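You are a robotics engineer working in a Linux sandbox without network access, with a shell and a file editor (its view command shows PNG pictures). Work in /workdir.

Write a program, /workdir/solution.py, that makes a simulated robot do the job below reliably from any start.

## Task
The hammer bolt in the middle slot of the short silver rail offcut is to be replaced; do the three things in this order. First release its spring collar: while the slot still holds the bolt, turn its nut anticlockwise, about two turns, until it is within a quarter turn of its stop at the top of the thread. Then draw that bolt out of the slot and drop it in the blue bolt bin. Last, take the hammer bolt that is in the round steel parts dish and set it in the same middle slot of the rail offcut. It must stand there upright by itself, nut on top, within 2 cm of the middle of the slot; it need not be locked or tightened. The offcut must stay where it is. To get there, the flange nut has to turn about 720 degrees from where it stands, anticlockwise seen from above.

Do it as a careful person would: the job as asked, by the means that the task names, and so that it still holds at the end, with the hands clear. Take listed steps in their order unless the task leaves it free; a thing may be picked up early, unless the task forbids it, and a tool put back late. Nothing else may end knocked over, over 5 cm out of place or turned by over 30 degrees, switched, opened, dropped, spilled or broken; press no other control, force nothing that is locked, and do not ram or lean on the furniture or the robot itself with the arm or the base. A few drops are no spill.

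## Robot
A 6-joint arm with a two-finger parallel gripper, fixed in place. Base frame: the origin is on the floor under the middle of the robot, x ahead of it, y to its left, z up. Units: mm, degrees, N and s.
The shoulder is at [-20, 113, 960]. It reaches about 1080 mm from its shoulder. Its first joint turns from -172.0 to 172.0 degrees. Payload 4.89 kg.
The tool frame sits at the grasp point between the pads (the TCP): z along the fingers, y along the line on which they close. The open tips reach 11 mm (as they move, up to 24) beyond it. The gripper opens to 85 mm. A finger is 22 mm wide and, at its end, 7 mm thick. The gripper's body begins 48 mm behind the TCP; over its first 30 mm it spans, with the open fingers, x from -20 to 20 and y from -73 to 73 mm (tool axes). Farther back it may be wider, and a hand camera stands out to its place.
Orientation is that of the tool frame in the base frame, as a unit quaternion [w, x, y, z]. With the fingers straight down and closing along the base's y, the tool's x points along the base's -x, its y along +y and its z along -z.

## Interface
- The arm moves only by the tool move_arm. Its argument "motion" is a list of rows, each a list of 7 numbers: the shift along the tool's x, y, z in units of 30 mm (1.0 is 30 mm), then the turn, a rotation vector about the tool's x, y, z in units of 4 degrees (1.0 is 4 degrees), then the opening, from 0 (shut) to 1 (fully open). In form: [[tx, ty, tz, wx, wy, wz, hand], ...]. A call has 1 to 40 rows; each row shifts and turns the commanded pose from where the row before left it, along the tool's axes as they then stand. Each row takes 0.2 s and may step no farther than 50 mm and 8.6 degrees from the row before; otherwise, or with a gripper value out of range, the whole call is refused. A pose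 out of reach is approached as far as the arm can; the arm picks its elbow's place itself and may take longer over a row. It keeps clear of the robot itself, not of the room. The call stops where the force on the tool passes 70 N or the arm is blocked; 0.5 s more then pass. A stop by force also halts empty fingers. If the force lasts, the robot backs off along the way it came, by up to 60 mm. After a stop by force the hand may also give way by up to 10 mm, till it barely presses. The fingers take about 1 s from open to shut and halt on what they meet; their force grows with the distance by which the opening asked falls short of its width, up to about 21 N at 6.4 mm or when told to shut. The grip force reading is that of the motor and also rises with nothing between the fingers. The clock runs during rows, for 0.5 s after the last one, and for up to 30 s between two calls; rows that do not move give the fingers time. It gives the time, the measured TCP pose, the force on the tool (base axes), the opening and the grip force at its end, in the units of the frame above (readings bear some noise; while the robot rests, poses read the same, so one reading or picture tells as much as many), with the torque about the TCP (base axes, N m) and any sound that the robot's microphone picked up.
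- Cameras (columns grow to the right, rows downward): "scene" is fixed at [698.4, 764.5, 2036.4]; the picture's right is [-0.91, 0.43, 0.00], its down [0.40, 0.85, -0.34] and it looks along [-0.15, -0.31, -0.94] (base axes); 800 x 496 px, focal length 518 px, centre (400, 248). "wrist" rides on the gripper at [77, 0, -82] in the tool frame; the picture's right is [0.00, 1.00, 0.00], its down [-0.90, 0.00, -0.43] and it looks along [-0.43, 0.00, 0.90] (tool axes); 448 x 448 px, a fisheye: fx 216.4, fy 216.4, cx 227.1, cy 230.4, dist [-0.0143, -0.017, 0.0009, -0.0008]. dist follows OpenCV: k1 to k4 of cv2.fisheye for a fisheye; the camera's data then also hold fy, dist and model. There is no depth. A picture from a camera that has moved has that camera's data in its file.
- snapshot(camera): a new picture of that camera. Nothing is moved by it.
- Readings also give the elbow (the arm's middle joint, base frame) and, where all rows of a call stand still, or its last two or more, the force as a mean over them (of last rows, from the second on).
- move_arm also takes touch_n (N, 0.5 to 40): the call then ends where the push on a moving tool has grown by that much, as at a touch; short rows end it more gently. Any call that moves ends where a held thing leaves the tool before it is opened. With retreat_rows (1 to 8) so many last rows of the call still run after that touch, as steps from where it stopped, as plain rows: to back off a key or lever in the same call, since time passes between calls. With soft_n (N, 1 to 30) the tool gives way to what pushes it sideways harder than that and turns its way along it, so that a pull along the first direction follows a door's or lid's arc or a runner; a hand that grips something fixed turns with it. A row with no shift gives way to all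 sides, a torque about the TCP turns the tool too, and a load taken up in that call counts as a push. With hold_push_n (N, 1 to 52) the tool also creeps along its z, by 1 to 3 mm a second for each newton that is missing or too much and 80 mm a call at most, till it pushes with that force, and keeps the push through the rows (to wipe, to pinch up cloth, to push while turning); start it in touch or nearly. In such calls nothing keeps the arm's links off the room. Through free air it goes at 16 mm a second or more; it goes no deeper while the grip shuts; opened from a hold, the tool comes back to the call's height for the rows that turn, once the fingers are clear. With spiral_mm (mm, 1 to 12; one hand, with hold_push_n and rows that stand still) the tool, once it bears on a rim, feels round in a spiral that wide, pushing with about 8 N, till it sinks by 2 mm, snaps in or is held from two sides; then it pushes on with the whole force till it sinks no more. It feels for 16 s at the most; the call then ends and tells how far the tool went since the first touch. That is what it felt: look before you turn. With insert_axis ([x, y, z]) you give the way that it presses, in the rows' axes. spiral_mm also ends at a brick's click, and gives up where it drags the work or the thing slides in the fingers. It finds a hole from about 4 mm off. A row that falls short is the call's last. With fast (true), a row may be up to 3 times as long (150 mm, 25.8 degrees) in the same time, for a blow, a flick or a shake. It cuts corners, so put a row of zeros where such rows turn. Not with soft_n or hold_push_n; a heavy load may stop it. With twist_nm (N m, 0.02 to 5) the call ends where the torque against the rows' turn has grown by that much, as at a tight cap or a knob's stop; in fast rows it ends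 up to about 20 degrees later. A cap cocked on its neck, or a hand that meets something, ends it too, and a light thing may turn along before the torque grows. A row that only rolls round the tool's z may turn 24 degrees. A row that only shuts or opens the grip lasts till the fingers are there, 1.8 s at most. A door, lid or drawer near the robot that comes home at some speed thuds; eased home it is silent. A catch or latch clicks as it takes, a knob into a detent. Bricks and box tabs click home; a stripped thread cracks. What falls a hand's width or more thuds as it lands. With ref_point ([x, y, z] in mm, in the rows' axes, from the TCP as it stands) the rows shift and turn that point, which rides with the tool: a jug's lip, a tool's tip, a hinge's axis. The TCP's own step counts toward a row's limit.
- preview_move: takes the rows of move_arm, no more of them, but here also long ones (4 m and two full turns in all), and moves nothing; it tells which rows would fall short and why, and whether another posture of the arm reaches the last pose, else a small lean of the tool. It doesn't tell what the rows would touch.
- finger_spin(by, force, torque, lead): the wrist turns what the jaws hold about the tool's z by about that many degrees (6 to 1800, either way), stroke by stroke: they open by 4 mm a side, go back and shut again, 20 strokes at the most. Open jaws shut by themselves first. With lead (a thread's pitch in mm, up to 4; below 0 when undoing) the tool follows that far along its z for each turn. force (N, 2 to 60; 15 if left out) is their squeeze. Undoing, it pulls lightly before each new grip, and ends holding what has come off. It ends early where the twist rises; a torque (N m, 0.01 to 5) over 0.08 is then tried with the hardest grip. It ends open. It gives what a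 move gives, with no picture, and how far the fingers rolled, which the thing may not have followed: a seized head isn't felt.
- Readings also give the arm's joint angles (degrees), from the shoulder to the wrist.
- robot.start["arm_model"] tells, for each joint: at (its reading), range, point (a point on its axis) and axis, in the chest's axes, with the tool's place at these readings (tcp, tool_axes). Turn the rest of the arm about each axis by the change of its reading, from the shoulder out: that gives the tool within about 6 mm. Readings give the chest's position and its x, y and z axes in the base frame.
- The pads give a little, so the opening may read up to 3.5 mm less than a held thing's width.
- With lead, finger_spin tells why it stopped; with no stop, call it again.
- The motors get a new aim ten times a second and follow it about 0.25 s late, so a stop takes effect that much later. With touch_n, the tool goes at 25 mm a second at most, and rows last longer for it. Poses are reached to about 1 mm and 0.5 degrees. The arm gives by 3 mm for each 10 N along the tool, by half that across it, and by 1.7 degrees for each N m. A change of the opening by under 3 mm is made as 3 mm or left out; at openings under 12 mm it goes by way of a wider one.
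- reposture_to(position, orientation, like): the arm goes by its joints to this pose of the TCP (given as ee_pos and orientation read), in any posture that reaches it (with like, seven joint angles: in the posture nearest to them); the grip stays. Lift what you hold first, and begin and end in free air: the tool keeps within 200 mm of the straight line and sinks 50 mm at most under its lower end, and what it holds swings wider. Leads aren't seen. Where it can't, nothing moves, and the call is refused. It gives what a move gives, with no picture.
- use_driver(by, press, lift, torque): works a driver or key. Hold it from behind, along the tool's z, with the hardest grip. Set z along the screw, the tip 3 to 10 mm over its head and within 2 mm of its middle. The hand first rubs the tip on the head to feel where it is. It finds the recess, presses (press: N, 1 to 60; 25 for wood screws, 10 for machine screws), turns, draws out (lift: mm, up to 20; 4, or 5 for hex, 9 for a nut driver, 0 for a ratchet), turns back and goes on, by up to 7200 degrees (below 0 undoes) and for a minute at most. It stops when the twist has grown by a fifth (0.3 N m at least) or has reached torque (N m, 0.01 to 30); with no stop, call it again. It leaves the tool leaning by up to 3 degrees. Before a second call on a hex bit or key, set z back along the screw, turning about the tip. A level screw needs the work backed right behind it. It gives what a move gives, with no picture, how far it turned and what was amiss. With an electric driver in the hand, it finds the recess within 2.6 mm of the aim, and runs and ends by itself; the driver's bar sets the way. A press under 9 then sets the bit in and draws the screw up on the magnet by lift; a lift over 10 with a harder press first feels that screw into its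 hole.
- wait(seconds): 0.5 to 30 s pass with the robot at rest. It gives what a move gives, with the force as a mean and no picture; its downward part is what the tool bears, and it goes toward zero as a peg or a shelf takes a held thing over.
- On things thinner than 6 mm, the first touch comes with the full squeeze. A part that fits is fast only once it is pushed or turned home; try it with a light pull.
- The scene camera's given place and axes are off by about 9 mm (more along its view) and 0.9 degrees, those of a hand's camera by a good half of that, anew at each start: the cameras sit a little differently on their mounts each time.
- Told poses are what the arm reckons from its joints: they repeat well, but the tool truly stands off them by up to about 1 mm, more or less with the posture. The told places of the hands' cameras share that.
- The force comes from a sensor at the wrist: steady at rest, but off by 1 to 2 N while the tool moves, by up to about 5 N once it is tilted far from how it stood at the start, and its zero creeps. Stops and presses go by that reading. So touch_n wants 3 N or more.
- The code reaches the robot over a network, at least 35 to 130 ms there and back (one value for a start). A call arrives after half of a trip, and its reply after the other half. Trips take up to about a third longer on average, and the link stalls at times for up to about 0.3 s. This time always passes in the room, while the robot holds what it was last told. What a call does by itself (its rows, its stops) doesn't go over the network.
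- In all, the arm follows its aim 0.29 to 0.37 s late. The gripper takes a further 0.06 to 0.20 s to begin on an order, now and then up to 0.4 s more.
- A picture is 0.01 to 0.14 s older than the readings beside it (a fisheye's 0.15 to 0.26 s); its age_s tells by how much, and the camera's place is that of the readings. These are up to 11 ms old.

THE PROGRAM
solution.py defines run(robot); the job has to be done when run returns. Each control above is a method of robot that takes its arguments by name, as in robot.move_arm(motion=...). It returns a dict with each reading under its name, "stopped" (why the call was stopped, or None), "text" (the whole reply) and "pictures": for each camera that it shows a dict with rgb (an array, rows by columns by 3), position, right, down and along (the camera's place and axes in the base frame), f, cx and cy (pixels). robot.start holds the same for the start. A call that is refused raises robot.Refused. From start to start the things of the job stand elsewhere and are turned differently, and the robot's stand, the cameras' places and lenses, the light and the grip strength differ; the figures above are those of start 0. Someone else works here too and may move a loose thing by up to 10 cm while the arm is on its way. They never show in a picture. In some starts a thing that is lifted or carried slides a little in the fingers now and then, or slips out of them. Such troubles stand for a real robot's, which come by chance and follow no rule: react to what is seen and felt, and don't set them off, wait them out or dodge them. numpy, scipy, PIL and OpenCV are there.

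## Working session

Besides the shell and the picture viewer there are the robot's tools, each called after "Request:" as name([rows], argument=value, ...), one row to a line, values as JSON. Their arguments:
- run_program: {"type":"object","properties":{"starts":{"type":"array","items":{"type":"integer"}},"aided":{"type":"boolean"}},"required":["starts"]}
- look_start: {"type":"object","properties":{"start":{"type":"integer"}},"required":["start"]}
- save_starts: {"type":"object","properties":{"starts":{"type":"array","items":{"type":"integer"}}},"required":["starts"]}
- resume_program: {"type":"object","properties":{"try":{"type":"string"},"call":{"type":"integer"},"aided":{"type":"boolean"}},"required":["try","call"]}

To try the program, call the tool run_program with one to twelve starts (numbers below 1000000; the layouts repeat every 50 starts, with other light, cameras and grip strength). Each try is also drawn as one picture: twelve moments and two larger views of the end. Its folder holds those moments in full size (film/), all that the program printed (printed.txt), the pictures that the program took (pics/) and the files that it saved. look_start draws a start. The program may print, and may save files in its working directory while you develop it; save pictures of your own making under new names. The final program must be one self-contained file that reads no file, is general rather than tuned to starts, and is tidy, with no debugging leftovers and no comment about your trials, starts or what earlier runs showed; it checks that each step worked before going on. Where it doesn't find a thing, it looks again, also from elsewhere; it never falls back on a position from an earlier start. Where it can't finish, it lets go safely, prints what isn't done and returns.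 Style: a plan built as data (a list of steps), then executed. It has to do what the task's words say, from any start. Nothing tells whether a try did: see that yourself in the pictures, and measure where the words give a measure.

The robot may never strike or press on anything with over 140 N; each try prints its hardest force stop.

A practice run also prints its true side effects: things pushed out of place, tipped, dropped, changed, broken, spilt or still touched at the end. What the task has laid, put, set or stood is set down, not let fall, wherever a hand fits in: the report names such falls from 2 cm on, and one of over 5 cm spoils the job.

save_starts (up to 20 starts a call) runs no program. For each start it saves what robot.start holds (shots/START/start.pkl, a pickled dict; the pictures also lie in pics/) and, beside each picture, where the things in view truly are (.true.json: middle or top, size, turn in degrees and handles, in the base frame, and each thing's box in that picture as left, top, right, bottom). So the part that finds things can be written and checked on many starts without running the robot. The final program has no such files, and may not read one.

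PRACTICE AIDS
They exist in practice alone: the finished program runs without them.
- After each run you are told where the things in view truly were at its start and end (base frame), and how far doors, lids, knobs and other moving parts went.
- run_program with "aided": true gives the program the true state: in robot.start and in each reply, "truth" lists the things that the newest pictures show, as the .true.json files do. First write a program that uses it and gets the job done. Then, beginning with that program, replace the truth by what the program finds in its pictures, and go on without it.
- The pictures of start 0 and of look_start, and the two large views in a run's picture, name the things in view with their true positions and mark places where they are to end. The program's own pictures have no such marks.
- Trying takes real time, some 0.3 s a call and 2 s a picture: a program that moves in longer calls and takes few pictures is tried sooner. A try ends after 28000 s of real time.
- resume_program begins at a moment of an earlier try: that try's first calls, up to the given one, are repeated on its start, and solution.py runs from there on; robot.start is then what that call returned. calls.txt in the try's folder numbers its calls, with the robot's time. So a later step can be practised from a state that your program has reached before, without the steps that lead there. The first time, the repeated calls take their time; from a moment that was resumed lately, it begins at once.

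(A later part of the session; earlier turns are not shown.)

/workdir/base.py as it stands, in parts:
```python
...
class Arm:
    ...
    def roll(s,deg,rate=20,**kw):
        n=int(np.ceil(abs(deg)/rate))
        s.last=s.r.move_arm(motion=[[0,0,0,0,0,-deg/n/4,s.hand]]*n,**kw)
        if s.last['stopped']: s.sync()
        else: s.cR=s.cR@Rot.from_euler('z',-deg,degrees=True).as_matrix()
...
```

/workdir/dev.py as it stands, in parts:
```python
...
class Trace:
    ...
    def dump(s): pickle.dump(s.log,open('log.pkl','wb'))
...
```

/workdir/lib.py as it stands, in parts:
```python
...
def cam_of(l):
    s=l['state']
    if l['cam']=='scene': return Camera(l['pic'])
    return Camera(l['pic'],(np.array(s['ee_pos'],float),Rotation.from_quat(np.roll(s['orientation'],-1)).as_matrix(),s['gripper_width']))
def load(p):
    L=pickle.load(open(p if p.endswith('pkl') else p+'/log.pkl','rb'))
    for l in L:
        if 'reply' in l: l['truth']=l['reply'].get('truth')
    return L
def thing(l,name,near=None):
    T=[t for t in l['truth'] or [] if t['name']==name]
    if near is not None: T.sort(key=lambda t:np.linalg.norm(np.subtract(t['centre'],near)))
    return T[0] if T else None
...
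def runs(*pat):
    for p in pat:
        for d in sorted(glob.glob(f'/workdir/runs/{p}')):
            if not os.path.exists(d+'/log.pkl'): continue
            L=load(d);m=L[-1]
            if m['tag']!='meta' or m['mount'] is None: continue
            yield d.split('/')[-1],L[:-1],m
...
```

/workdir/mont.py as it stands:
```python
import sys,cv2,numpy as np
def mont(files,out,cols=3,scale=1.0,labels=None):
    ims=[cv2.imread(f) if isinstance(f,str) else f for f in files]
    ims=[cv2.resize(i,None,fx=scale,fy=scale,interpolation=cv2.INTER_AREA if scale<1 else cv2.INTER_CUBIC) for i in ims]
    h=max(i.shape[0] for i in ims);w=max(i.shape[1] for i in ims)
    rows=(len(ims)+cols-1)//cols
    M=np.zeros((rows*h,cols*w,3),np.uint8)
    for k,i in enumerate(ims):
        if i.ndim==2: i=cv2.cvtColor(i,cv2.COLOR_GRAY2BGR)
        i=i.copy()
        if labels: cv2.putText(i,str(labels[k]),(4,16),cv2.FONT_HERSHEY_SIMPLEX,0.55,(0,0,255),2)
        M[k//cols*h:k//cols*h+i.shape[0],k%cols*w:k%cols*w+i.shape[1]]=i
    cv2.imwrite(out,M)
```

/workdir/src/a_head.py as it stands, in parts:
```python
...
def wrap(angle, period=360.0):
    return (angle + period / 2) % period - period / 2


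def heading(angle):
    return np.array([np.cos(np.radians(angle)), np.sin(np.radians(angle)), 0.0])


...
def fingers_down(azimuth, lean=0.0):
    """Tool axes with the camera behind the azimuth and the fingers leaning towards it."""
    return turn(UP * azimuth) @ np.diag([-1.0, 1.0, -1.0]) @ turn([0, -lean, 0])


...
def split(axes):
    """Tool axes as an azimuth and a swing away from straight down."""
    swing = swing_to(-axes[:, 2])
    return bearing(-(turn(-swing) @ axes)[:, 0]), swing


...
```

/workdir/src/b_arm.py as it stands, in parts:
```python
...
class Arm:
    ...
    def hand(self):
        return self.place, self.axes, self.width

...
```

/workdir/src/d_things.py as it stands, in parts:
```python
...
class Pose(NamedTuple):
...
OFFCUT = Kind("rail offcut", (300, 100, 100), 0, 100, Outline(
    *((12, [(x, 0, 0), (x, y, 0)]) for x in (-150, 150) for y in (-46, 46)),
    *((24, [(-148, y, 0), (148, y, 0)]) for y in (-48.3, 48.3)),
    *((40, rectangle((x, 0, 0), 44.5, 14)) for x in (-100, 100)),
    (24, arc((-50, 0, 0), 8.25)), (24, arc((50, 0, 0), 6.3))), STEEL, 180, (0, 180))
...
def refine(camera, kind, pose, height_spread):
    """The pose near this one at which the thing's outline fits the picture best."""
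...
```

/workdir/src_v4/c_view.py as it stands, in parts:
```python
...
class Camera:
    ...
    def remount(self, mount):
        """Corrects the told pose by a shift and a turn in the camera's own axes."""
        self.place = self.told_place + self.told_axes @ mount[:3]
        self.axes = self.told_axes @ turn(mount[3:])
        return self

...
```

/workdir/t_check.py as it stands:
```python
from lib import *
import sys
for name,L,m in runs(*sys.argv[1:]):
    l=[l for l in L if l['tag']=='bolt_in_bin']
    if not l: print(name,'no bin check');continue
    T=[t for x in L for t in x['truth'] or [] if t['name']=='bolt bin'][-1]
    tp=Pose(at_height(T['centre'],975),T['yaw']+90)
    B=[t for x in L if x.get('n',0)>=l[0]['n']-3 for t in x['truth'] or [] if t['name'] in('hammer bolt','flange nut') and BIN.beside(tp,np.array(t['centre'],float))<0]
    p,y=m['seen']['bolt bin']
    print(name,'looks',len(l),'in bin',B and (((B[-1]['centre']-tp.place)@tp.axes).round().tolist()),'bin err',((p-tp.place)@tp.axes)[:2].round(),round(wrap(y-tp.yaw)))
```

Request:
run_program(starts=[101,124,126,128,129,130,132,133,134,135,136,139], aided=true)

```text
start 101: the program ran to its end; ended at 235 s after 97 calls; force stops 0; side effects: none; picture: runs/032_start101/film.png
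truly, at the start (base frame, mm): flange nut middle [331.0, 772.0, 975.0], turned to 720.0 degrees (shut 0.0, open 3703.0); hammer bolt middle [331.0, 772.0, 965.0], turned -32.0 degrees; bolt bin middle [693.0, 439.0, 912.0], turned -42.0 degrees; hammer bolt middle [420.0, 440.0, 890.0], turned 0.0 degrees; rail offcut middle [331.0, 772.0, 900.0], turned -32.0 degrees; flange nut middle [420.0, 440.0, 904.0], turned to 0.0 degrees (shut 0.0, open 3703.0); sprung washer middle [420.0, 440.0, 878.0], slid to -0.0 (shut 0.0, open 18.0)
truly, at the end (base frame, mm): flange nut middle [686.0, 431.0, 894.0], turned to 0.3 degrees (shut 0.0, open 3703.0); hammer bolt middle [686.0, 431.0, 880.0], turned -51.0 degrees; bolt bin middle [693.0, 439.0, 912.0], turned -42.0 degrees; hammer bolt middle [332.0, 771.0, 965.0], turned 148.0 degrees; rail offcut middle [331.0, 772.0, 900.0], turned -32.0 degrees; flange nut middle [332.0, 771.0, 979.0], turned to 0.0 degrees (shut 0.0, open 3703.0); sprung washer middle [332.0, 771.0, 953.0], slid to -0.0 (shut 0.0, open 18.0); slotted rail middle [291.0, 1050.0, 900.0], turned 0.0 degrees; steel parts dish middle [420.0, 440.0, 871.0], turned 0.0 degrees
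truly, parts that move: flange nut turns from 0 (shut) to 3703 (open) degrees: 720 at the start, 720 to 720 on the way, 720 at the end; flange nut turns from 0 (shut) to 3703 (open) degrees: 0 at the start, 0 to 0 on the way, 0 at the end; sprung washer slides from 0 (shut) to 18 (open) mm: -0 at the start, -0 to -0 on the way, -0 at the end; flange nut turns from 0 (shut) to 3703 (open) degrees: 720 at the start, 720 to 720 on the way, 720 at the end; flange nut turns from 0 (shut) to 3703 (open) degrees: 629.9 at the start, 629.8 to 629.9 on the way, 629.8 at the end; flange nut turns from 0 (shut) to 3703 (open) degrees: 629.6 at the start, 629.6 to 629.6 on the way, 629.6 at the end; flange nut turns from 0 (shut) to 3703 (open) degrees: 511.2 at the start, 510.8 to 511.2 on the way, 510.8 at the end; flange nut turns from 0 (shut) to 3703 (open) degrees: 510.5 at the start, 391 to 510.5 on the way, 391 at the end
The bolt is replaced.
turned 724 [z13 tw0 L20] 11.9 calls 97 t 234.9

start 124: the program ran to its end; ended at 233 s after 99 calls; force stops 0; side effects: none; picture: runs/032_start124/film.png
truly, at the start (base frame, mm): flange nut middle [855.0, 121.0, 975.0], turned to 720.0 degrees (shut 0.0, open 3703.0); bolt bin middle [910.0, -220.0, 912.0], turned -129.0 degrees; rail offcut middle [855.0, 121.0, 900.0], turned -119.0 degrees
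truly, at the end (base frame, mm): flange nut middle [897.0, -208.0, 894.0], turned to 0.0 degrees (shut 0.0, open 3703.0); hammer bolt middle [897.0, -208.0, 880.0], turned -156.0 degrees; bolt bin middle [910.0, -220.0, 912.0], turned -129.0 degrees; hammer bolt middle [854.0, 120.0, 965.0], turned 61.0 degrees; rail offcut middle [855.0, 121.0, 900.0], turned -119.0 degrees; flange nut middle [854.0, 120.0, 979.0], turned to 0.0 degrees (shut 0.0, open 3703.0); sprung washer middle [854.0, 120.0, 953.0], slid to -0.0 (shut 0.0, open 18.0); steel parts dish middle [643.0, -21.0, 871.0], turned -45.0 degrees; marker pen middle [1075.0, -42.0, 859.0], turned -20.0 degrees; ring spanner middle [1025.0, -111.0, 854.0], turned -33.0 degrees; sprung washer middle [897.0, -208.0, 868.0], slid to -0.0 (shut 0.0, open 18.0)
truly, parts that move: flange nut turns from 0 (shut) to 3703 (open) degrees: 720 at the start, 720 to 720 on the way, 720 at the end; flange nut turns from 0 (shut) to 3703 (open) degrees: 720 at the start, 720 to 720 on the way, 720 at the end; sprung washer slides from 0 (shut) to 18 (open) mm: -0 at the start, -0 to -0 on the way, -0 at the end; flange nut turns from 0 (shut) to 3703 (open) degrees: 0 at the start, 0 to 0 on the way, 0 at the end; flange nut turns from 0 (shut) to 3703 (open) degrees: 720 at the start, 720 to 720 on the way, 720 at the end; flange nut turns from 0 (shut) to 3703 (open) degrees: 602.9 at the start, 602.8 to 602.9 on the way, 602.8 at the end; flange nut turns from 0 (shut) to 3703 (open) degrees: 483.9 at the start, 483.6 to 483.9 on the way, 483.6 at the end; flange nut turns from 0 (shut) to 3703 (open) degrees: 483.6 at the start, 364.1 to 483.6 on the way, 364.1 at the end
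The bolt is replaced.
turned 726 [z12 tw-3 L20] 1.2 11.7 calls 99 t 233.4

start 126: the program ran to its end; ended at 249 s after 103 calls; force stops 0; side effects: none; picture: runs/032_start126/film.png
truly, at the start (base frame, mm): flange nut middle [150.0, 622.0, 975.0], turned to 720.0 degrees (shut 0.0, open 3703.0); hammer bolt middle [150.0, 622.0, 965.0], turned 93.0 degrees; bolt bin middle [888.0, 474.0, 912.0], turned -90.0 degrees; rail offcut middle [150.0, 622.0, 900.0], turned 93.0 degrees; sprung washer middle [150.0, 622.0, 953.0], slid to -0.0 (shut 0.0, open 18.0)
truly, at the end (base frame, mm): flange nut middle [908.0, 506.0, 894.0], turned to 0.0 degrees (shut 0.0, open 3703.0); hammer bolt middle [908.0, 506.0, 880.0], turned 131.0 degrees; bolt bin middle [888.0, 475.0, 912.0], turned -90.0 degrees; hammer bolt middle [150.0, 621.0, 965.0], turned 92.0 degrees; rail offcut middle [150.0, 622.0, 900.0], turned 93.0 degrees; flange nut middle [150.0, 621.0, 979.0], turned to 0.0 degrees (shut 0.0, open 3703.0); sprung washer middle [150.0, 621.0, 953.0], slid to -0.0 (shut 0.0, open 18.0); steel parts dish middle [420.0, 440.0, 871.0], turned 0.0 degrees
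truly, parts that move: flange nut turns from 0 (shut) to 3703 (open) degrees: 720 at the start, 0 to 720 on the way, 0 at the end; sprung washer slides from 0 (shut) to 18 (open) mm: -0 at the start, -0 to -0 on the way, -0 at the end; flange nut turns from 0 (shut) to 3703 (open) degrees: 720 at the start, 720 to 720 on the way, 720 at the end; flange nut turns from 0 (shut) to 3703 (open) degrees: 0 at the start, 0 to 0 on the way, 0 at the end; flange nut turns from 0 (shut) to 3703 (open) degrees: 626.4 at the start, 626.4 to 626.4 on the way, 626.4 at the end; flange nut turns from 0 (shut) to 3703 (open) degrees: 506.8 at the start, 386.5 to 506.8 on the way, 386.5 at the end; flange nut turns from 0 (shut) to 3703 (open) degrees: 266.7 at the start, 146.6 to 266.7 on the way, 146.6 at the end; flange nut turns from 0 (shut) to 3703 (open) degrees: 26.6 at the start, -0 to 26.6 on the way, -0 at the end
The bolt is replaced.
turned 726 [z15 tw-3 L20] 1.0 11.9 calls 103 t 248.9

start 128: the program ran to its end; ended at 230 s after 95 calls; force stops 0; side effects: none; picture: runs/032_start128/film.png
truly, at the start (base frame, mm): flange nut middle [203.0, 658.0, 975.0], turned to 720.0 degrees (shut 0.0, open 3703.0); hammer bolt middle [203.0, 658.0, 965.0], turned 19.0 degrees; bolt bin middle [878.0, 429.0, 912.0], turned 109.0 degrees; rail offcut middle [203.0, 658.0, 900.0], turned 19.0 degrees; flange nut middle [420.0, 440.0, 904.0], turned to 0.0 degrees (shut 0.0, open 3703.0)
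truly, at the end (base frame, mm): flange nut middle [920.0, 390.0, 866.0], turned to -0.0 degrees (shut 0.0, open 3703.0); hammer bolt middle [912.0, 401.0, 869.0], turned -152.0 degrees; bolt bin middle [878.0, 429.0, 912.0], turned 109.0 degrees; hammer bolt middle [205.0, 659.0, 965.0], turned 18.0 degrees; rail offcut middle [203.0, 658.0, 900.0], turned 19.0 degrees; flange nut middle [205.0, 659.0, 979.0], turned to 0.0 degrees (shut 0.0, open 3703.0); sprung washer middle [205.0, 659.0, 953.0], slid to -0.0 (shut 0.0, open 18.0); steel parts dish middle [420.0, 440.0, 871.0], turned 0.0 degrees
truly, parts that move: flange nut turns from 0 (shut) to 3703 (open) degrees: 720 at the start, 720 to 720 on the way, 720 at the end; flange nut turns from 0 (shut) to 3703 (open) degrees: 0 at the start, 0 to 0 on the way, -0 at the end; sprung washer slides from 0 (shut) to 18 (open) mm: -0 at the start, -0 to -0 on the way, -0 at the end; flange nut turns from 0 (shut) to 3703 (open) degrees: 614.2 at the start, 614.2 to 614.2 on the way, 614.2 at the end; flange nut turns from 0 (shut) to 3703 (open) degrees: 495.3 at the start, 374.5 to 495.3 on the way, 374.5 at the end; flange nut turns from 0 (shut) to 3703 (open) degrees: 255.5 at the start, 255.5 to 255.5 on the way, 255.5 at the end; flange nut turns from 0 (shut) to 3703 (open) degrees: 135.2 at the start, 135.2 to 135.2 on the way, 135.2 at the end; flange nut turns from 0 (shut) to 3703 (open) degrees: 15.7 at the start, -0 to 15.7 on the way, -0 at the end
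The bolt is replaced.
turned 726 [z10 tw1 L20] 10.2 calls 95 t 229.5

start 129: the program ran to its end; ended at 341 s after 151 calls; force stops 0; side effects: none; picture: runs/032_start129/film.png
truly, at the start (base frame, mm): flange nut middle [842.0, 65.0, 975.0], turned to 720.0 degrees (shut 0.0, open 3703.0); bolt bin middle [559.0, -570.0, 912.0], turned 178.0 degrees; rail offcut middle [842.0, 65.0, 900.0], turned 137.0 degrees
truly, at the end (base frame, mm): flange nut middle [561.0, -565.0, 894.0], turned to -0.0 degrees (shut 0.0, open 3703.0); bolt bin middle [559.0, -570.0, 912.0], turned 178.0 degrees; hammer bolt middle [841.0, 66.0, 965.0], turned -44.0 degrees; rail offcut middle [842.0, 65.0, 900.0], turned 137.0 degrees; flange nut middle [841.0, 66.0, 979.0], turned to 0.0 degrees (shut 0.0, open 3703.0); sprung washer middle [841.0, 66.0, 953.0], slid to -0.0 (shut 0.0, open 18.0); slotted rail middle [1100.0, 58.0, 900.0], turned -90.0 degrees
truly, parts that move: flange nut turns from 0 (shut) to 3703 (open) degrees: 720 at the start, 0 to 720 on the way, -0 at the end; flange nut turns from 0 (shut) to 3703 (open) degrees: 720 at the start, 720 to 720 on the way, 720 at the end; sprung washer slides from 0 (shut) to 18 (open) mm: -0 at the start, -0 to -0 on the way, -0 at the end; flange nut turns from 0 (shut) to 3703 (open) degrees: 0 at the start, 0 to 0 on the way, 0 at the end; flange nut turns from 0 (shut) to 3703 (open) degrees: 720 at the start, 625.2 to 720 on the way, 625.2 at the end; flange nut turns from 0 (shut) to 3703 (open) degrees: 625.2 at the start, 625.2 to 625.2 on the way, 625.2 at the end; flange nut turns from 0 (shut) to 3703 (open) degrees: 506.5 at the start, 505.8 to 506.5 on the way, 505.8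 at the end; flange nut turns from 0 (shut) to 3703 (open) degrees: 386.4 at the start, 386.3 to 386.4 on the way, 386.3 at the end
The bolt is replaced.
turned 725 [z14 tw2 L20] 0.1 0.1 0.3 0.1 -0.0 [z14 tw3 L20] 0.6 0.5 0.4 0.4 0.5 0.5 0.6 0.6 0.2 [z15 tw2 L20] -0.4 -0.9 9.6 calls 151 t 340.8

start 130: the program ran to its end; ended at 227 s after 95 calls; force stops 0; side effects: none; picture: runs/032_start130/film.png
truly, at the start (base frame, mm): flange nut middle [267.0, 579.0, 975.0], turned to 720.0 degrees (shut 0.0, open 3703.0); hammer bolt middle [267.0, 579.0, 965.0], turned -91.0 degrees; bolt bin middle [718.0, 422.0, 912.0], turned -38.0 degrees; rail offcut middle [267.0, 579.0, 900.0], turned -91.0 degrees
truly, at the end (base frame, mm): flange nut middle [712.0, 417.0, 894.0], turned to 0.0 degrees (shut 0.0, open 3703.0); bolt bin middle [718.0, 422.0, 912.0], turned -38.0 degrees; hammer bolt middle [267.0, 578.0, 965.0], turned 88.0 degrees; rail offcut middle [267.0, 579.0, 900.0], turned -91.0 degrees; flange nut middle [267.0, 578.0, 979.0], turned to 0.0 degrees (shut 0.0, open 3703.0); sprung washer middle [267.0, 578.0, 953.0], slid to -0.0 (shut 0.0, open 18.0); steel parts dish middle [420.0, 440.0, 871.0], turned 0.0 degrees
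truly, parts that move: flange nut turns from 0 (shut) to 3703 (open) degrees: 720 at the start, 720 to 720 on the way, 720 at the end; flange nut turns from 0 (shut) to 3703 (open) degrees: 720 at the start, 720 to 720 on the way, 720 at the end; sprung washer slides from 0 (shut) to 18 (open) mm: -0 at the start, -0 to -0 on the way, -0 at the end; flange nut turns from 0 (shut) to 3703 (open) degrees: 0 at the start, 0 to 0 on the way, 0 at the end; flange nut turns from 0 (shut) to 3703 (open) degrees: 632.4 at the start, 632.3 to 632.4 on the way, 632.3 at the end; flange nut turns from 0 (shut) to 3703 (open) degrees: 514.4 at the start, 514.3 to 514.4 on the way, 514.3 at the end; flange nut turns from 0 (shut) to 3703 (open) degrees: 393.5 at the start, 393.4 to 393.5 on the way, 393.4 at the end; flange nut turns from 0 (shut) to 3703 (open) degrees: 274 at the start, 154.1 to 274 on the way, 154.1 at the end
The bolt is replaced.
turned 724 [z11 tw1 L16] 10.9 calls 95 t 227.0

start 132: the program ran to its end; ended at 238 s after 104 calls; force stops 0; side effects: none; picture: runs/032_start132/film.png
truly, at the start (base frame, mm): flange nut middle [292.0, 728.0, 975.0], turned to 720.0 degrees (shut 0.0, open 3703.0); hammer bolt middle [292.0, 728.0, 965.0], turned 109.0 degrees; bolt bin middle [720.0, 417.0, 912.0], turned -169.0 degrees; rail offcut middle [292.0, 728.0, 900.0], turned 109.0 degrees
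truly, at the end (base frame, mm): flange nut middle [725.0, 398.0, 894.0], turned to 0.0 degrees (shut 0.0, open 3703.0); bolt bin middle [720.0, 417.0, 912.0], turned -169.0 degrees; hammer bolt middle [292.0, 727.0, 965.0], turned 107.0 degrees; rail offcut middle [292.0, 728.0, 900.0], turned 109.0 degrees; flange nut middle [292.0, 727.0, 979.0], turned to 0.0 degrees (shut 0.0, open 3703.0); sprung washer middle [292.0, 727.0, 953.0], slid to -0.0 (shut 0.0, open 18.0); steel parts dish middle [370.0, 440.0, 871.0], turned 0.0 degrees; slotted rail middle [241.0, 1050.0, 900.0], turned 0.0 degrees
truly, parts that move: flange nut turns from 0 (shut) to 3703 (open) degrees: 720 at the start, 720 to 720 on the way, 720 at the end; flange nut turns from 0 (shut) to 3703 (open) degrees: 720 at the start, 720 to 720 on the way, 720 at the end; sprung washer slides from 0 (shut) to 18 (open) mm: -0 at the start, -0 to -0 on the way, -0 at the end; flange nut turns from 0 (shut) to 3703 (open) degrees: 0 at the start, 0 to 0 on the way, 0 at the end; flange nut turns from 0 (shut) to 3703 (open) degrees: 649.3 at the start, 649.3 to 649.3 on the way, 649.3 at the end; flange nut turns from 0 (shut) to 3703 (open) degrees: 649.3 at the start, 529.7 to 649.3 on the way, 529.7 at the end; flange nut turns from 0 (shut) to 3703 (open) degrees: 409.9 at the start, 409.9 to 409.9 on the way, 409.9 at the end; flange nut turns from 0 (shut) to 3703 (open) degrees: 409.9 at the start, 409.9 to 409.9 on the way, 409.9 at the end
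The bolt is replaced.
turned 725 [z11 tw4 L20] 0.2 0.2 10.9 calls 104 t 237.8

start 133: the program ran to its end; ended at 274 s after 114 calls; force stops 0; side effects: none; picture: runs/032_start133/film.png
truly, at the start (base frame, mm): flange nut middle [284.0, 692.0, 975.0], turned to 720.0 degrees (shut 0.0, open 3703.0); hammer bolt middle [284.0, 692.0, 965.0], turned 76.0 degrees; bolt bin middle [881.0, 384.0, 912.0], turned 82.0 degrees; rail offcut middle [284.0, 692.0, 900.0], turned 76.0 degrees; sprung washer middle [284.0, 692.0, 953.0], slid to -0.0 (shut 0.0, open 18.0); flange nut middle [420.0, 390.0, 904.0], turned to 0.0 degrees (shut 0.0, open 3703.0)
truly, at the end (base frame, mm): flange nut middle [831.0, 394.0, 894.0], turned to 0.0 degrees (shut 0.0, open 3703.0); bolt bin middle [881.0, 384.0, 912.0], turned 82.0 degrees; hammer bolt middle [284.0, 691.0, 965.0], turned -106.0 degrees; rail offcut middle [284.0, 692.0, 900.0], turned 76.0 degrees; flange nut middle [284.0, 691.0, 979.0], turned to 0.1 degrees (shut 0.0, open 3703.0); sprung washer middle [284.0, 691.0, 953.0], slid to -0.0 (shut 0.0, open 18.0); slotted rail middle [291.0, 1000.0, 900.0], turned 0.0 degrees; steel parts dish middle [420.0, 390.0, 871.0], turned 0.0 degrees
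truly, parts that move: flange nut turns from 0 (shut) to 3703 (open) degrees: 720 at the start, 720 to 720 on the way, 720 at the end; sprung washer slides from 0 (shut) to 18 (open) mm: -0 at the start, -0 to -0 on the way, -0 at the end; flange nut turns from 0 (shut) to 3703 (open) degrees: 0 at the start, 0 to 0 on the way, 0 at the end; flange nut turns from 0 (shut) to 3703 (open) degrees: 720 at the start, 618.4 to 720 on the way, 618.4 at the end; flange nut turns from 0 (shut) to 3703 (open) degrees: 618.4 at the start, 618.4 to 618.4 on the way, 618.4 at the end; flange nut turns from 0 (shut) to 3703 (open) degrees: 498.3 at the start, 378.6 to 498.3 on the way, 378.6 at the end; flange nut turns from 0 (shut) to 3703 (open) degrees: 498.3 at the start, 378.8 to 498.3 on the way, 378.8 at the end; flange nut turns from 0 (shut) to 3703 (open) degrees: 258.7 at the start, 138.3 to 258.7 on the way, 138.3 at the end
The bolt is replaced.
turned 725 [z28 tw-17 L20] [z11 tw3 L20] -0.4 -0.2 10.4 calls 114 t 274.1

start 134: the program ran to its end; ended at 278 s after 116 calls; force stops 0; side effects: none; picture: runs/032_start134/film.png
truly, at the start (base frame, mm): flange nut middle [277.0, 555.0, 975.0], turned to 720.0 degrees (shut 0.0, open 3703.0); bolt bin middle [761.0, 480.0, 912.0], turned 79.0 degrees; rail offcut middle [277.0, 555.0, 900.0], turned 80.0 degrees; sprung washer middle [277.0, 555.0, 953.0], slid to -0.0 (shut 0.0, open 18.0)
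truly, at the end (base frame, mm): flange nut middle [744.0, 486.0, 894.0], turned to 0.0 degrees (shut 0.0, open 3703.0); bolt bin middle [761.0, 480.0, 913.0], turned 79.0 degrees; hammer bolt middle [277.0, 554.0, 965.0], turned 79.0 degrees; rail offcut middle [277.0, 555.0, 900.0], turned 80.0 degrees; flange nut middle [277.0, 554.0, 979.0], turned to 0.0 degrees (shut 0.0, open 3703.0); sprung washer middle [277.0, 554.0, 953.0], slid to -0.0 (shut 0.0, open 18.0); steel parts dish middle [470.0, 440.0, 871.0], turned 0.0 degrees
truly, parts that move: flange nut turns from 0 (shut) to 3703 (open) degrees: 720 at the start, 720 to 720 on the way, 720 at the end; sprung washer slides from 0 (shut) to 18 (open) mm: -0 at the start, -0 to -0 on the way, -0 at the end; flange nut turns from 0 (shut) to 3703 (open) degrees: 720 at the start, 720 to 720 on the way, 720 at the end; flange nut turns from 0 (shut) to 3703 (open) degrees: 0 at the start, 0 to 0 on the way, -0 at the end; flange nut turns from 0 (shut) to 3703 (open) degrees: 626.8 at the start, 626.6 to 626.8 on the way, 626.6 at the end; flange nut turns from 0 (shut) to 3703 (open) degrees: 507.8 at the start, 385.5 to 507.8 on the way, 385.5 at the end; flange nut turns from 0 (shut) to 3703 (open) degrees: 507.6 at the start, 385.5 to 507.6 on the way, 385.5 at the end; flange nut turns from 0 (shut) to 3703 (open) degrees: 267.6 at the start, 267.6 to 267.6 on the way, 267.6 at the end
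The bolt is replaced.
turned 724 [z10 tw-0 L20] 11.5 calls 116 t 278.2

start 135: the program ran to its end; ended at 276 s after 113 calls; force stops 0; side effects: none; picture: runs/032_start135/film.png
truly, at the start (base frame, mm): flange nut middle [191.0, 704.0, 975.0], turned to 720.0 degrees (shut 0.0, open 3703.0); bolt bin middle [816.0, 399.0, 912.0], turned -40.0 degrees; rail offcut middle [191.0, 704.0, 900.0], turned 43.0 degrees
truly, at the end (base frame, mm): flange nut middle [875.0, 385.0, 866.0], turned to -0.0 degrees (shut 0.0, open 3703.0); hammer bolt middle [863.0, 391.0, 869.0], turned 115.0 degrees; bolt bin middle [817.0, 398.0, 912.0], turned -40.0 degrees; hammer bolt middle [191.0, 703.0, 965.0], turned -138.0 degrees; rail offcut middle [191.0, 704.0, 900.0], turned 43.0 degrees; flange nut middle [191.0, 703.0, 979.0], turned to 0.2 degrees (shut 0.0, open 3703.0); sprung washer middle [191.0, 703.0, 953.0], slid to -0.0 (shut 0.0, open 18.0); slotted rail middle [291.0, 1000.0, 900.0], turned 0.0 degrees; angle connector middle [23.0, 1016.0, 916.0], turned 0.0 degrees
truly, parts that move: flange nut turns from 0 (shut) to 3703 (open) degrees: 720 at the start, 0 to 720 on the way, -0 at the end; flange nut turns from 0 (shut) to 3703 (open) degrees: 720 at the start, 720 to 720 on the way, 720 at the end; sprung washer slides from 0 (shut) to 18 (open) mm: -0 at the start, -0 to -0 on the way, -0 at the end; flange nut turns from 0 (shut) to 3703 (open) degrees: 0 at the start, 0 to 0 on the way, 0 at the end; flange nut turns from 0 (shut) to 3703 (open) degrees: 720 at the start, 517.4 to 720 on the way, 517.4 at the end; flange nut turns from 0 (shut) to 3703 (open) degrees: 397.4 at the start, 397.3 to 397.4 on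 the way, 397.3 at the end; flange nut turns from 0 (shut) to 3703 (open) degrees: 278.4 at the start, 158.2 to 278.4 on the way, 158.2 at the end; flange nut turns from 0 (shut) to 3703 (open) degrees: 278.1 at the start, 278.1 to 278.1 on the way, 278.1 at the end
The bolt is replaced.
turned 726 [z21 tw-2 L20] [z11 tw-2 L20] 0.7 11.1 calls 113 t 276.0

start 136: the program ran to its end; ended at 238 s after 98 calls; force stops 0; side effects: none; picture: runs/032_start136/film.png
truly, at the start (base frame, mm): flange nut middle [848.0, 309.0, 975.0], turned to 720.0 degrees (shut 0.0, open 3703.0); hammer bolt middle [848.0, 309.0, 965.0], turned 137.0 degrees; bolt bin middle [958.0, -313.0, 912.0], turned 177.0 degrees; rail offcut middle [848.0, 309.0, 900.0], turned 137.0 degrees
truly, at the end (base frame, mm): flange nut middle [899.0, -361.0, 871.0], turned to 0.0 degrees (shut 0.0, open 3703.0); hammer bolt middle [911.0, -367.0, 871.0], turned -115.0 degrees; bolt bin middle [958.0, -313.0, 912.0], turned 176.0 degrees; hammer bolt middle [848.0, 309.0, 965.0], turned -44.0 degrees; rail offcut middle [848.0, 309.0, 900.0], turned 137.0 degrees; flange nut middle [848.0, 309.0, 979.0], turned to 0.0 degrees (shut 0.0, open 3703.0); sprung washer middle [848.0, 309.0, 953.0], slid to -0.0 (shut 0.0, open 18.0); slotted rail middle [984.0, 502.0, 900.0], turned -45.0 degrees
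truly, parts that move: flange nut turns from 0 (shut) to 3703 (open) degrees: 720 at the start, 0 to 720 on the way, 0 at the end; flange nut turns from 0 (shut) to 3703 (open) degrees: 720 at the start, 720 to 720 on the way, 720 at the end; sprung washer slides from 0 (shut) to 18 (open) mm: -0 at the start, -0 to -0 on the way, -0 at the end; flange nut turns from 0 (shut) to 3703 (open) degrees: 0 at the start, 0 to 0 on the way, 0 at the end; flange nut turns from 0 (shut) to 3703 (open) degrees: 720 at the start, 720 to 720 on the way, 720 at the end; flange nut turns from 0 (shut) to 3703 (open) degrees: 607.4 at the start, 607.4 to 607.4 on the way, 607.4 at the end; flange nut turns from 0 (shut) to 3703 (open) degrees: 488.3 at the start, 368 to 488.3 on the way, 368 at the end; flange nut turns from 0 (shut) to 3703 (open) degrees: 248.4 at the start, 128.5 to 248.4 on the way, 128.5 at the end
The bolt is replaced.
turned 726 [z14 tw-2 L20] 10.7 calls 98 t 238.3

start 139: the program ran to its end; ended at 229 s after 93 calls; force stops 0; side effects: none; picture: runs/032_start139/film.png
truly, at the start (base frame, mm): flange nut middle [265.0, 817.0, 975.0], turned to 720.0 degrees (shut 0.0, open 3703.0); hammer bolt middle [265.0, 817.0, 965.0], turned 160.0 degrees; bolt bin middle [786.0, 421.0, 912.0], turned -60.0 degrees; rail offcut middle [265.0, 817.0, 900.0], turned 160.0 degrees; flange nut middle [370.0, 440.0, 904.0], turned to 0.0 degrees (shut 0.0, open 3703.0); sprung washer middle [370.0, 440.0, 878.0], slid to -0.0 (shut 0.0, open 18.0); steel parts dish middle [370.0, 440.0, 871.0], turned 0.0 degrees
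truly, at the end (base frame, mm): flange nut middle [841.0, 459.0, 866.0], turned to 0.0 degrees (shut 0.0, open 3703.0); hammer bolt middle [842.0, 446.0, 869.0], turned 7.0 degrees; bolt bin middle [786.0, 421.0, 912.0], turned -60.0 degrees; hammer bolt middle [265.0, 817.0, 965.0], turned -22.0 degrees; rail offcut middle [265.0, 817.0, 900.0], turned 160.0 degrees; flange nut middle [265.0, 817.0, 979.0], turned to 0.0 degrees (shut 0.0, open 3703.0); sprung washer middle [265.0, 817.0, 953.0], slid to -0.0 (shut 0.0, open 18.0); slotted rail middle [241.0, 1050.0, 900.0], turned 0.0 degrees
truly, parts that move: flange nut turns from 0 (shut) to 3703 (open) degrees: 720 at the start, 720 to 720 on the way, 720 at the end; flange nut turns from 0 (shut) to 3703 (open) degrees: 0 at the start, 0 to 0 on the way, 0 at the end; sprung washer slides from 0 (shut) to 18 (open) mm: -0 at the start, -0 to -0 on the way, -0 at the end; flange nut turns from 0 (shut) to 3703 (open) degrees: 636.8 at the start, 516.8 to 636.8 on the way, 516.8 at the end; flange nut turns from 0 (shut) to 3703 (open) degrees: 516.8 at the start, 516.8 to 516.8 on the way, 516.8 at the end; flange nut turns from 0 (shut) to 3703 (open) degrees: 396.9 at the start, 396.6 to 396.9 on the way, 396.6 at the end; flange nut turns from 0 (shut) to 3703 (open) degrees: 277.2 at the start, 157.1 to 277.2 on the way, 157.1 at the end; flange nut turns from 0 (shut) to 3703 (open) degrees: 37.2 at the start, -0 to 37.2 on the way, 0 at the end
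The bolt is replaced.
turned 726 [z9 tw1 L12] 10.7 calls 93 t 228.9
```

```bash
cd /workdir && python t_check.py '031_*' '032_*' | cut -c1-100; cat shove.py | head -40
```

```text
031_start103 looks 1 in bin [-51.0, -20.0, -109.0] bin err [ 1. -2.] 0
031_start105 looks 1 in bin [-14.0, 11.0, -81.0] bin err [ 1. -0.] 0
031_start110 looks 1 in bin [19.0, 1.0, -81.0] bin err [-0. -0.] 0
031_start114 looks 1 in bin [-62.0, 47.0, -106.0] bin err [-1. -1.] 0
031_start115 looks 1 in bin [-10.0, 5.0, -95.0] bin err [1. 1.] -1
031_start117 looks 1 in bin [-29.0, 14.0, -81.0] bin err [0. 1.] 0
031_start118 looks 1 in bin [63.0, 44.0, -109.0] bin err [-1. -1.] 0
031_start119 looks 1 in bin [20.0, -2.0, -81.0] bin err [-0. -1.] 0
031_start120 looks 1 in bin [-95.0, -29.0, -109.0] bin err [-4.  0.] 180
031_start121 looks 1 in bin [6.0, -32.0, -106.0] bin err [2. 2.] 0
031_start122 looks 1 in bin [-36.0, -46.0, -109.0] bin err [-0. -2.] -1
031_start123 looks 1 in bin [19.0, 2.0, -95.0] bin err [1. 3.] 0
032_start101 looks 1 in bin [-11.0, -0.0, -95.0] bin err [ 2. -0.] 1
032_start124 looks 1 in bin [-18.0, 1.0, -81.0] bin err [1. 2.] -1
032_start126 looks 1 in bin [20.0, 31.0, -81.0] bin err [-3.  1.] 179
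032_start128 looks 1 in bin [-27.0, 51.0, -109.0] bin err [-0. -2.] 0
032_start129 looks 1 in bin [-5.0, 2.0, -81.0] bin err [1. 1.] 0
032_start130 looks 1 in bin [-8.0, 2.0, -81.0] bin err [1. 1.] 0
032_start132 looks 1 in bin [20.0, 1.0, -81.0] bin err [-0.  2.] 0
032_start133 looks 1 in bin [51.0, -3.0, -81.0] bin err [-0. -1.] -1
032_start134 looks 1 in bin [18.0, -3.0, -81.0] bin err [-1. -1.] 0
032_start135 looks 1 in bin [27.0, -53.0, -109.0] bin err [1. 1.] 0
032_start136 looks 1 in bin [57.0, -43.0, -104.0] bin err [12.  2.] -180
032_start139 looks 1 in bin [61.0, -6.0, -106.0] bin err [2. 2.] 0


def prepare(r,J):
    # test rig only: shifts what the program believes, as if a thing had been moved after the last look
    rng=np.random.default_rng(int(abs(r.start['ee_pos'][0]*10+r.start['ee_pos'][1]*10)))
    todo=set('offcut bin dish grip'.split())
    def due(k):
        if k in todo:
            todo.remove(k);d=heading(rng.uniform(0,360))*rng.uniform(15,100);r.note('SHOVED',k,d.round());print(k,d.round()[:2],end=' ');return d
    def move(j,kind,d): j.seen[kind.name]=j.seen[kind.name]._replace(place=j.seen[kind.name].place+d)
    find,inspect,badly,knows=Job.find,Job.inspect,Job.sits_badly,PLAN[0].check
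    def k2(j):
        d=due('offcut')
        if d is not None: move(j,OFFCUT,d);j.old_bolt=j.old_bolt.shifted(d)
        return knows(j)
    PLAN[0]=PLAN[0]._replace(check=k2)
    def f2(j,kind):
        p=find(j,kind);d=due('bin') if kind is BIN else None
        if d is not None: move(j,BIN,d)
        return j.seen[kind.name]
    def i2(j,g,rad):
        b=inspect(j,g,rad);d=due('dish') if rad==45 else None
        if d is not None: move(j,DISH,d);b=b.shifted(d)
        return b
    Job.find,Job.inspect,Job.sits_badly=f2,i2,lambda j:due('grip') is not None or badly(j)
```

```bash
cd /workdir && cat > t_p1.py <<'E'
from lib import *
import re,sys
for name,L,m in runs(*sys.argv[1:]):
    t=open(f'runs/{name}/trace.txt').read().split('\n')
    p0,yaw=m['seen']['rail offcut']
    T=[x for l in L for x in l['truth'] or [] if x['name']=='rail offcut'][-1]
    print(name,p0.round(1),round(yaw,1),T['centre'],T['yaw'],'mount',m['mount'].round(1))
    for i,l in enumerate(t):
        h=re.match(r'# held \[(.*)\] twist (\S+) lean (\S+)',l)
        if h:
            held=np.array(h.group(1).split(),float),float(h.group(2)),float(h.group(3))
            n=int(t[i-1].split()[0]);x=[x for x in L if x.get('n')==n][0];c=cam_of(x)
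            B=thing(x,'hammer bolt',c.hand[0]);N=thing(x,'flange nut',c.hand[0])
            print(' held',held,'true',B and (((B['centre']-c.hand[0])@c.hand[1]).round(1),round(wrap(B['yaw']-split(c.hand[1])[0],180),1),B.get('tilt')),N and ((N['centre']-c.hand[0])@c.hand[1]).round(1))
        if l.startswith('# peck'):
            d=float(l.split()[-1]);q=re.search(r'> t \S+ \[(.*?)\] az (\S+) tilt (\S+)',t[i-1])
            pl=np.array(q.group(1).split(','),float);az=float(q.group(2));A=fingers_down(az,float(q.group(3)))
            y=yaw+(0 if abs(wrap(yaw-az))<90 else 180);n=heading(y+90)
            print('  ',re.findall(r'\(([-\d.]+)',l),'lat %.1f along %.1f tw %.1f'%((pl+A@held[0]-p0)@n,(pl+A@held[0]-p0)@heading(y),wrap(az+held[1]-y)),d)
E
python t_p1.py 032_start129 031_start110 031_start114; grep '^#' runs/032_start134/trace.txt | grep -v '> find\|> view' | cut -c1-110 | tail -22
```

```text
032_start129 [842.1  65.2 949.8] 136.9 [842.0, 65.0, 900.0] 137.0 mount [ 4.1  3.  -1.8 -0.1 -0.5 -0.3]
 held (array([-0.3,  0.2, 13.5]), 1.8, 20.0) true (array([ 3.2, -0.3, 21.7]), -0.7, 1) [-1.5 -0.3  8.5]
   ['0.0', '0.0'] lat -0.2 along -0.1 tw 0.0 0.1
   ['0.0', '-1.2'] lat -0.4 along 0.1 tw -2.1 0.1
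   ['0.0', '1.2'] lat 0.3 along -0.2 tw 1.9 0.3
   ['-1.2', '0.0'] lat -0.8 along 0.6 tw 1.9 0.1
   ['1.2', '0.0'] lat 0.6 along 0.3 tw -2.2 -0.0
 held (array([-0. ,  0.4, 13.7]), 2.6, 20.0) true (array([ 2.9, -0.6, 21.4]), -1.1, 1) [-1.1  0.1  7.9]
   ['0.0', '0.0'] lat 0.5 along -0.3 tw -0.1 0.6
   ['0.0', '-1.2'] lat -0.3 along 0.1 tw -2.1 0.5
   ['0.0', '1.2'] lat 0.3 along -0.1 tw 1.7 0.4
   ['-1.2', '0.0'] lat -0.7 along -0.2 tw 1.7 0.4
   ['1.2', '0.0'] lat 0.8 along 0.6 tw -1.9 0.5
   ['-1.2', '-1.2'] lat -0.8 along -0.0 tw -0.3 0.5
   ['-1.2', '1.2'] lat -0.8 along -0.0 tw 4.0 0.6
   ['1.2', '-1.2'] lat 0.1 along -0.2 tw -4.3 0.6
   ['1.2', '1.2'] lat 1.4 along 0.5 tw 0.0 0.2
 held (array([-0.7,  0.2, 15.3]), 1.6, 20.0) true (array([ 4.2, -0.1, 24. ]), -1.3, 1) [-0.5 -0.2 10.8]
   ['0.0', '0.0'] lat -0.0 along 0.0 tw -0.2 -0.4
   ['0.0', '-1.2'] lat -0.5 along -0.7 tw -2.3 -0.9
   ['0.0', '1.2'] lat 0.6 along 0.4 tw 1.9 9.6
031_start110 [671.1 496.8 948.6] 332.9 [672.0, 497.0, 900.0] -27.0 mount [ 0.4 -0.5  7.9 -0.4 -0.2 -0.1]
 held (array([ 2.2,  0. , 21.8]), 0.2, 20.0) true (array([ 4.9, -0.3, 28.1]), -1.9, 1) [ 0.1 -0.3 15. ]
 held (array([-2.8,  0.7, 12. ]), -3.8, 20.0) true (array([ 0.2,  0.5, 18.9]), -1.7, 0) [-5.  -0.4  5.9]
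   ['0.0', '0.0'] lat 0.3 along 0.2 tw 0.1 0.6
   ['0.0', '-1.2'] lat -0.8 along 0.1 tw -1.9 0.4
   ['0.0', '1.2'] lat 0.5 along 0.2 tw 2.1 0.6
   ['-1.2', '0.0'] lat -0.5 along -0.2 tw 2.1 0.6
   ['1.2', '0.0'] lat 0.6 along 0.1 tw -1.9 0.6
 held (array([-2.2,  0.4, 11. ]), -3.0, 20.0) true (array([-0.3,  0.1, 18.2]), -1.7, 0) [-4.7  0.1  5.9]
   ['0.0', '0.0'] lat -0.2 along 0.2 tw 0.3 -0.0
   ['0.0', '-1.2'] lat -0.6 along -0.0 tw -1.7 -0.1
   ['0.0', '1.2'] lat 0.4 along -0.6 tw 2.2 -0.1
   ['-1.2', '0.0'] lat -0.3 along 0.5 tw 2.2 -0.2
   ['1.2', '0.0'] lat 1.2 along -0.7 tw -2.1 10.8
031_start114 [837.8 355.5 949.8] 310.7 [839.0, 355.0, 900.0] -49.0 mount [ 0.9  6.9 -1.3 -0.3  0.4  0.5]
 held (array([-0.9,  0.3, 10.8]), 2.9, 20.0) true (array([ 0.9, -0.6, 19. ]), 1.5, 1) [-3.9 -0.6  5.8]
   ['0.0', '0.0'] lat 0.1 along 0.8 tw 0.0 0.4
   ['0.0', '-1.2'] lat -0.6 along 0.4 tw -2.1 0.3
   ['0.0', '1.2'] lat 0.4 along -0.4 tw 1.6 0.5
   ['-1.2', '0.0'] lat -0.5 along -0.2 tw 1.6 0.6
   ['1.2', '0.0'] lat 0.5 along -0.1 tw -1.9 0.5
 held (array([-1. ,  0.2, 10.6]), 2.4, 20.0) true (array([ 0.7, -0.5, 19.6]), 1.5, 1) [-4.  -0.4  6.4]
   ['0.0', '0.0'] lat -0.4 along -1.0 tw -0.2 0.2
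   ['0.0', '-1.2'] lat 0.1 along 0.1 tw -2.1 0.2
   ['0.0', '1.2'] lat 0.2 along -0.1 tw 1.8 10.8
# > pick_up
# > holds_bolt
# > drop_in_bin
# view bolt bin [762. 480. 993.] (array([762., 481., 973.]), 169, np.float64(0.88))
# > bolt_in_bin
# view bolt bin [762. 481. 973.] (array([762., 480., 973.]), 169, np.float64(0.94))
# view parts dish [461. 429. 876.] (array([471., 441., 892.]), -3, np.float64(0.88))
# > take_new_bolt
# > inspect
# inspect [471. 441. 899.] (array([470.2, 439.5, 898.8]), 0.0, 1)
# > take_for_slot
# > pick_up
# > holds_new_bolt
# > set_in_slot
# > follow_offcut
# view rail offcut [277. 554. 950.] (array([277., 554., 950.]), 81, np.float64(0.78))
# > measure_held
# held [-0.8 -0.5 10.5] twist -0.1 lean 20
# peck (np.float64(0.0), np.float64(0.0)) 11.5
# > new_bolt_seated
# > inspect
# inspect [277. 554. 974.] (array([277.2, 553.3, 973.8]), 0.0, 79)
```

```bash
cd /workdir && cat > t_p2.py <<'E'
from lib import *
import re,sys
rows=[];P=[]
for name,L,m in runs('02[0-9]_*','03*'):
    t=open(f'runs/{name}/trace.txt').read().split('\n')
    p0,yaw=m['seen']['rail offcut']
    T=[x for l in L for x in l['truth'] or [] if x['name']=='rail offcut'][-1]
    if 'SHOVED' in ''.join(t) or name=='023_start29': continue
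    for i,l in enumerate(t):
        h=re.match(r'# held \[(.*)\] twist (\S+) lean (\S+)',l)
        if h:
            held=np.array(h.group(1).split(),float),float(h.group(2)),float(h.group(3))
            n=int(t[i-1].split()[0]);x=[x for x in L if x.get('n')==n][0];c=cam_of(x).remount(m['mount'])
            B=thing(x,'hammer bolt',c.hand[0]);N=thing(x,'flange nut',c.hand[0])
            y=yaw+(0 if abs(wrap(yaw-split(c.hand[1])[0]))<90 else 180)
            f=refine(c,OFFCUT,Pose(p0,yaw),0.3);f2=refine(c,OFFCUT,Pose(p0,yaw+180),0.3);f=max(f,f2,key=lambda p:p.match)
            dl,dy=(f.place-p0)@heading(y+90),wrap(f.yaw-yaw,180)
            if B and N and np.linalg.norm(B['centre']-c.hand[0])<50:
                rows.append((held[0][1],(((np.add(B['centre'],N['centre']))/2-c.hand[0])@c.hand[1])[1],held[1],wrap(B['yaw']-split(c.hand[1])[0],180),dl,dy,(T['centre']-p0)@heading(y+90),wrap(T['yaw']-yaw,180),f.match))
        if l.startswith('# peck'):
            d=float(l.split()[-1]);q=re.search(r'> t \S+ \[(.*?)\] az (\S+) tilt (\S+)',t[i-1])
            if d<-2 or not q: continue
            pl=np.array(q.group(1).split(','),float);az=float(q.group(2));A=fingers_down(az,float(q.group(3)))
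            P.append((d>4,(pl+A@(held[0]*[1,0,1])-p0)@heading(y+90),held[0][1],dl,wrap(az-y),held[1],dy))
R=np.array(rows);np.set_printoptions(linewidth=150,suppress=True)
print(len(R),'meas y,true y,meas tw,true tw,slot dl,dyaw,true dl,true dyaw,match');print(R.mean(0).round(2));print(R.std(0).round(2));print(np.corrcoef(R.T)[:6].round(2))
print('twist err',(R[:,2]-R[:,3]).mean(),(R[:,2]-R[:,3]).std())
pickle.dump(np.array(P,float),open('pecks.pkl','wb'))
E
timeout 550 python t_p2.py; cat > t_p3.py <<'E'
import pickle,numpy as np
from scipy.optimize import minimize
from scipy.stats import norm
P=pickle.load(open('pecks.pkl','rb'));ok,lat,hy,dl,az,tw,dy=P.T
def nll(v,use):
    b,kh,kd,bt,kt,ky,gap,s1,s2=np.where(use,v,[0,1,0,0,1,0,1,1,1])
    a=lat+kh*hy-kd*dl-b;t=np.radians(az+kt*tw-ky*dy-bt)*15
    rng=np.random.default_rng(0);e=rng.normal(size=(2,400,1))
    p=(1/(1+np.exp((abs(a+s1*e[0])+abs(t+s2*e[1])-gap)/0.1))).mean(0).clip(1e-3,1-1e-3)
    return -(ok*np.log(p)+(1-ok)*np.log(1-p)).sum()
print(len(P),ok.sum())
for use in([0,0,0,0,0,0,1,1,1],[1,0,0,1,0,0,1,1,1],[1,1,0,1,1,0,1,1,1],[1]*9):
    r=minimize(nll,[0,1,0,0,1,0,.8,.5,.4],args=(np.array(use,bool),),method='Powell')
    print(round(r.fun,1),dict(zip('b kh kd bt kt ky gap s1 s2'.split(),np.where(use,r.x,np.nan).round(2).tolist())))
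E
timeout 100 python t_p3.py 2>/dev/null
```

```text
83 meas y,true y,meas tw,true tw,slot dl,dyaw,true dl,true dyaw,match
[ 0.1   0.01  0.71 -0.05  0.   -0.11  0.2   0.08  0.55]
[0.35 0.42 4.47 3.87 0.44 0.17 0.44 0.43 0.04]
[[ 1.   -0.05  0.24  0.25  0.02 -0.3  -0.26  0.02  0.2 ]
 [-0.05  1.   -0.08 -0.01  0.2   0.25  0.19  0.1  -0.2 ]
 [ 0.24 -0.08  1.    0.9  -0.11 -0.12 -0.09 -0.26 -0.06]
 [ 0.25 -0.01  0.9   1.    0.01 -0.11 -0.02 -0.14 -0.09]
 [ 0.02  0.2  -0.11  0.01  1.    0.39 -0.15  0.25 -0.28]
 [-0.3   0.25 -0.12 -0.11  0.39  1.   -0.08  0.14 -0.21]]
twist err 0.7596962145857611 1.9942740545689421
169 67.0
108.9 {'b': nan, 'kh': nan, 'kd': nan, 'bt': nan, 'kt': nan, 'ky': nan, 'gap': 1.3, 's1': 1.65, 's2': 0.23}
98.6 {'b': 1.28, 'kh': nan, 'kd': nan, 'bt': 0.43, 'kt': nan, 'ky': nan, 'gap': 1.44, 's1': 0.97, 's2': 0.18}
86.2 {'b': 0.45, 'kh': 0.2, 'kd': nan, 'bt': 0.18, 'kt': 0.19, 'ky': nan, 'gap': 1.04, 's1': 0.61, 's2': -0.02}
84.9 {'b': 0.41, 'kh': 0.2, 'kd': -0.33, 'bt': 0.28, 'kt': 0.22, 'ky': 0.9, 'gap': 1.01, 's1': 0.59, 's2': -0.01}
```

```bash
cd /workdir && grep -n HEAD_LENGTH src/*.py; cat > t_p4.py <<'E'
from lib import *
import re,sys
rows=[]
for name,L,m in runs('02[0-9]_*','03*'):
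    t=open(f'runs/{name}/trace.txt').read().split('\n');fresh=False
    if 'SHOVED' in ''.join(t) or name=='023_start29': continue
    how=''
    for i,l in enumerate(t):
        if l.startswith('# inspect'): how='insp';yaw=re.findall(r'(-?\d+)\)$',l)
        if l.startswith('# > set_down'): how='park'
        if l.startswith('# > pick_up'): fresh=True
        h=re.match(r'# held \[(.*)\] twist (\S+) lean (\S+)',l)
        if h:
            n=int(t[i-1].split()[0]);x=[x for x in L if x.get('n')==n][0];s=x['state'];A=Rotation.from_quat(np.roll(s['orientation'],-1)).as_matrix()
            B=thing(x,'hammer bolt',s['ee_pos'])
            if B and np.linalg.norm(np.subtract(B['centre'],s['ee_pos']))<50:
                rows.append((name[4:].replace('start',''),how[0]+'fr'[0 if fresh else 1],round(float(h.group(1).split()[2])),float(h.group(2)),round(wrap(B['yaw']-split(A)[0],180),1)))
            fresh=False
print(' | '.join(' '.join(map(str,r)) for r in rows if abs(r[4])>2.2 or r[1]!='if'))
R=np.array([r[3:] for r in rows if r[1]=='if' and abs(r[3])<6]);print(len(R),R.mean(0),R.std(0),np.polyfit(R[:,0],R[:,1],1),[round(float(np.sqrt(np.mean((k*R[:,0]-R[:,1])**2))),2) for k in(0,.2,.4,.6,1)])
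E
timeout 300 python t_p4.py
```

```text
src/a_head.py:39:HEAD_LENGTH = 34.0
src/g_job.py:312:        place, axes = self.pose_over_slot(0.0, np.degrees((far - near) / HEAD_LENGTH))
13 if 10 -3.7 -3.4 | 26 ir 16 -0.2 -1.2 | 2 if 11 18.1 16.2 | 3 if 10 27.1 26.8 | 29 ir 10 6.4 3.0 | 32 if 11 -0.6 2.5 | 63 ir 10 -0.4 0.1 | 113 pf 10 -5.0 -1.7 | 51 ir 14 -0.4 -1.3 | 102 pf 13 2.7 -2.0 | 108 if 10 -1.6 2.7 | 108 ir 14 -1.7 -0.9 | 127 ir 17 0.7 -1.5 | 105 ir 20 -0.4 -1.8 | 110 pf 12 -3.8 -1.7 | 110 pr 11 -3.0 -1.7 | 114 ir 11 2.4 1.5 | 129 ir 14 2.6 -1.1 | 129 ir 15 1.6 -1.3 | 133 if 28 -17.3 -11.5 | 133 pf 11 3.1 0.4 | 135 pf 11 -1.6 -0.5
64 [ 0.4359375 -0.371875 ] [1.77062552 1.16061255] [ 0.2025709  -0.46018325] [1.22, 1.2, 1.28, 1.45, 1.97]
```

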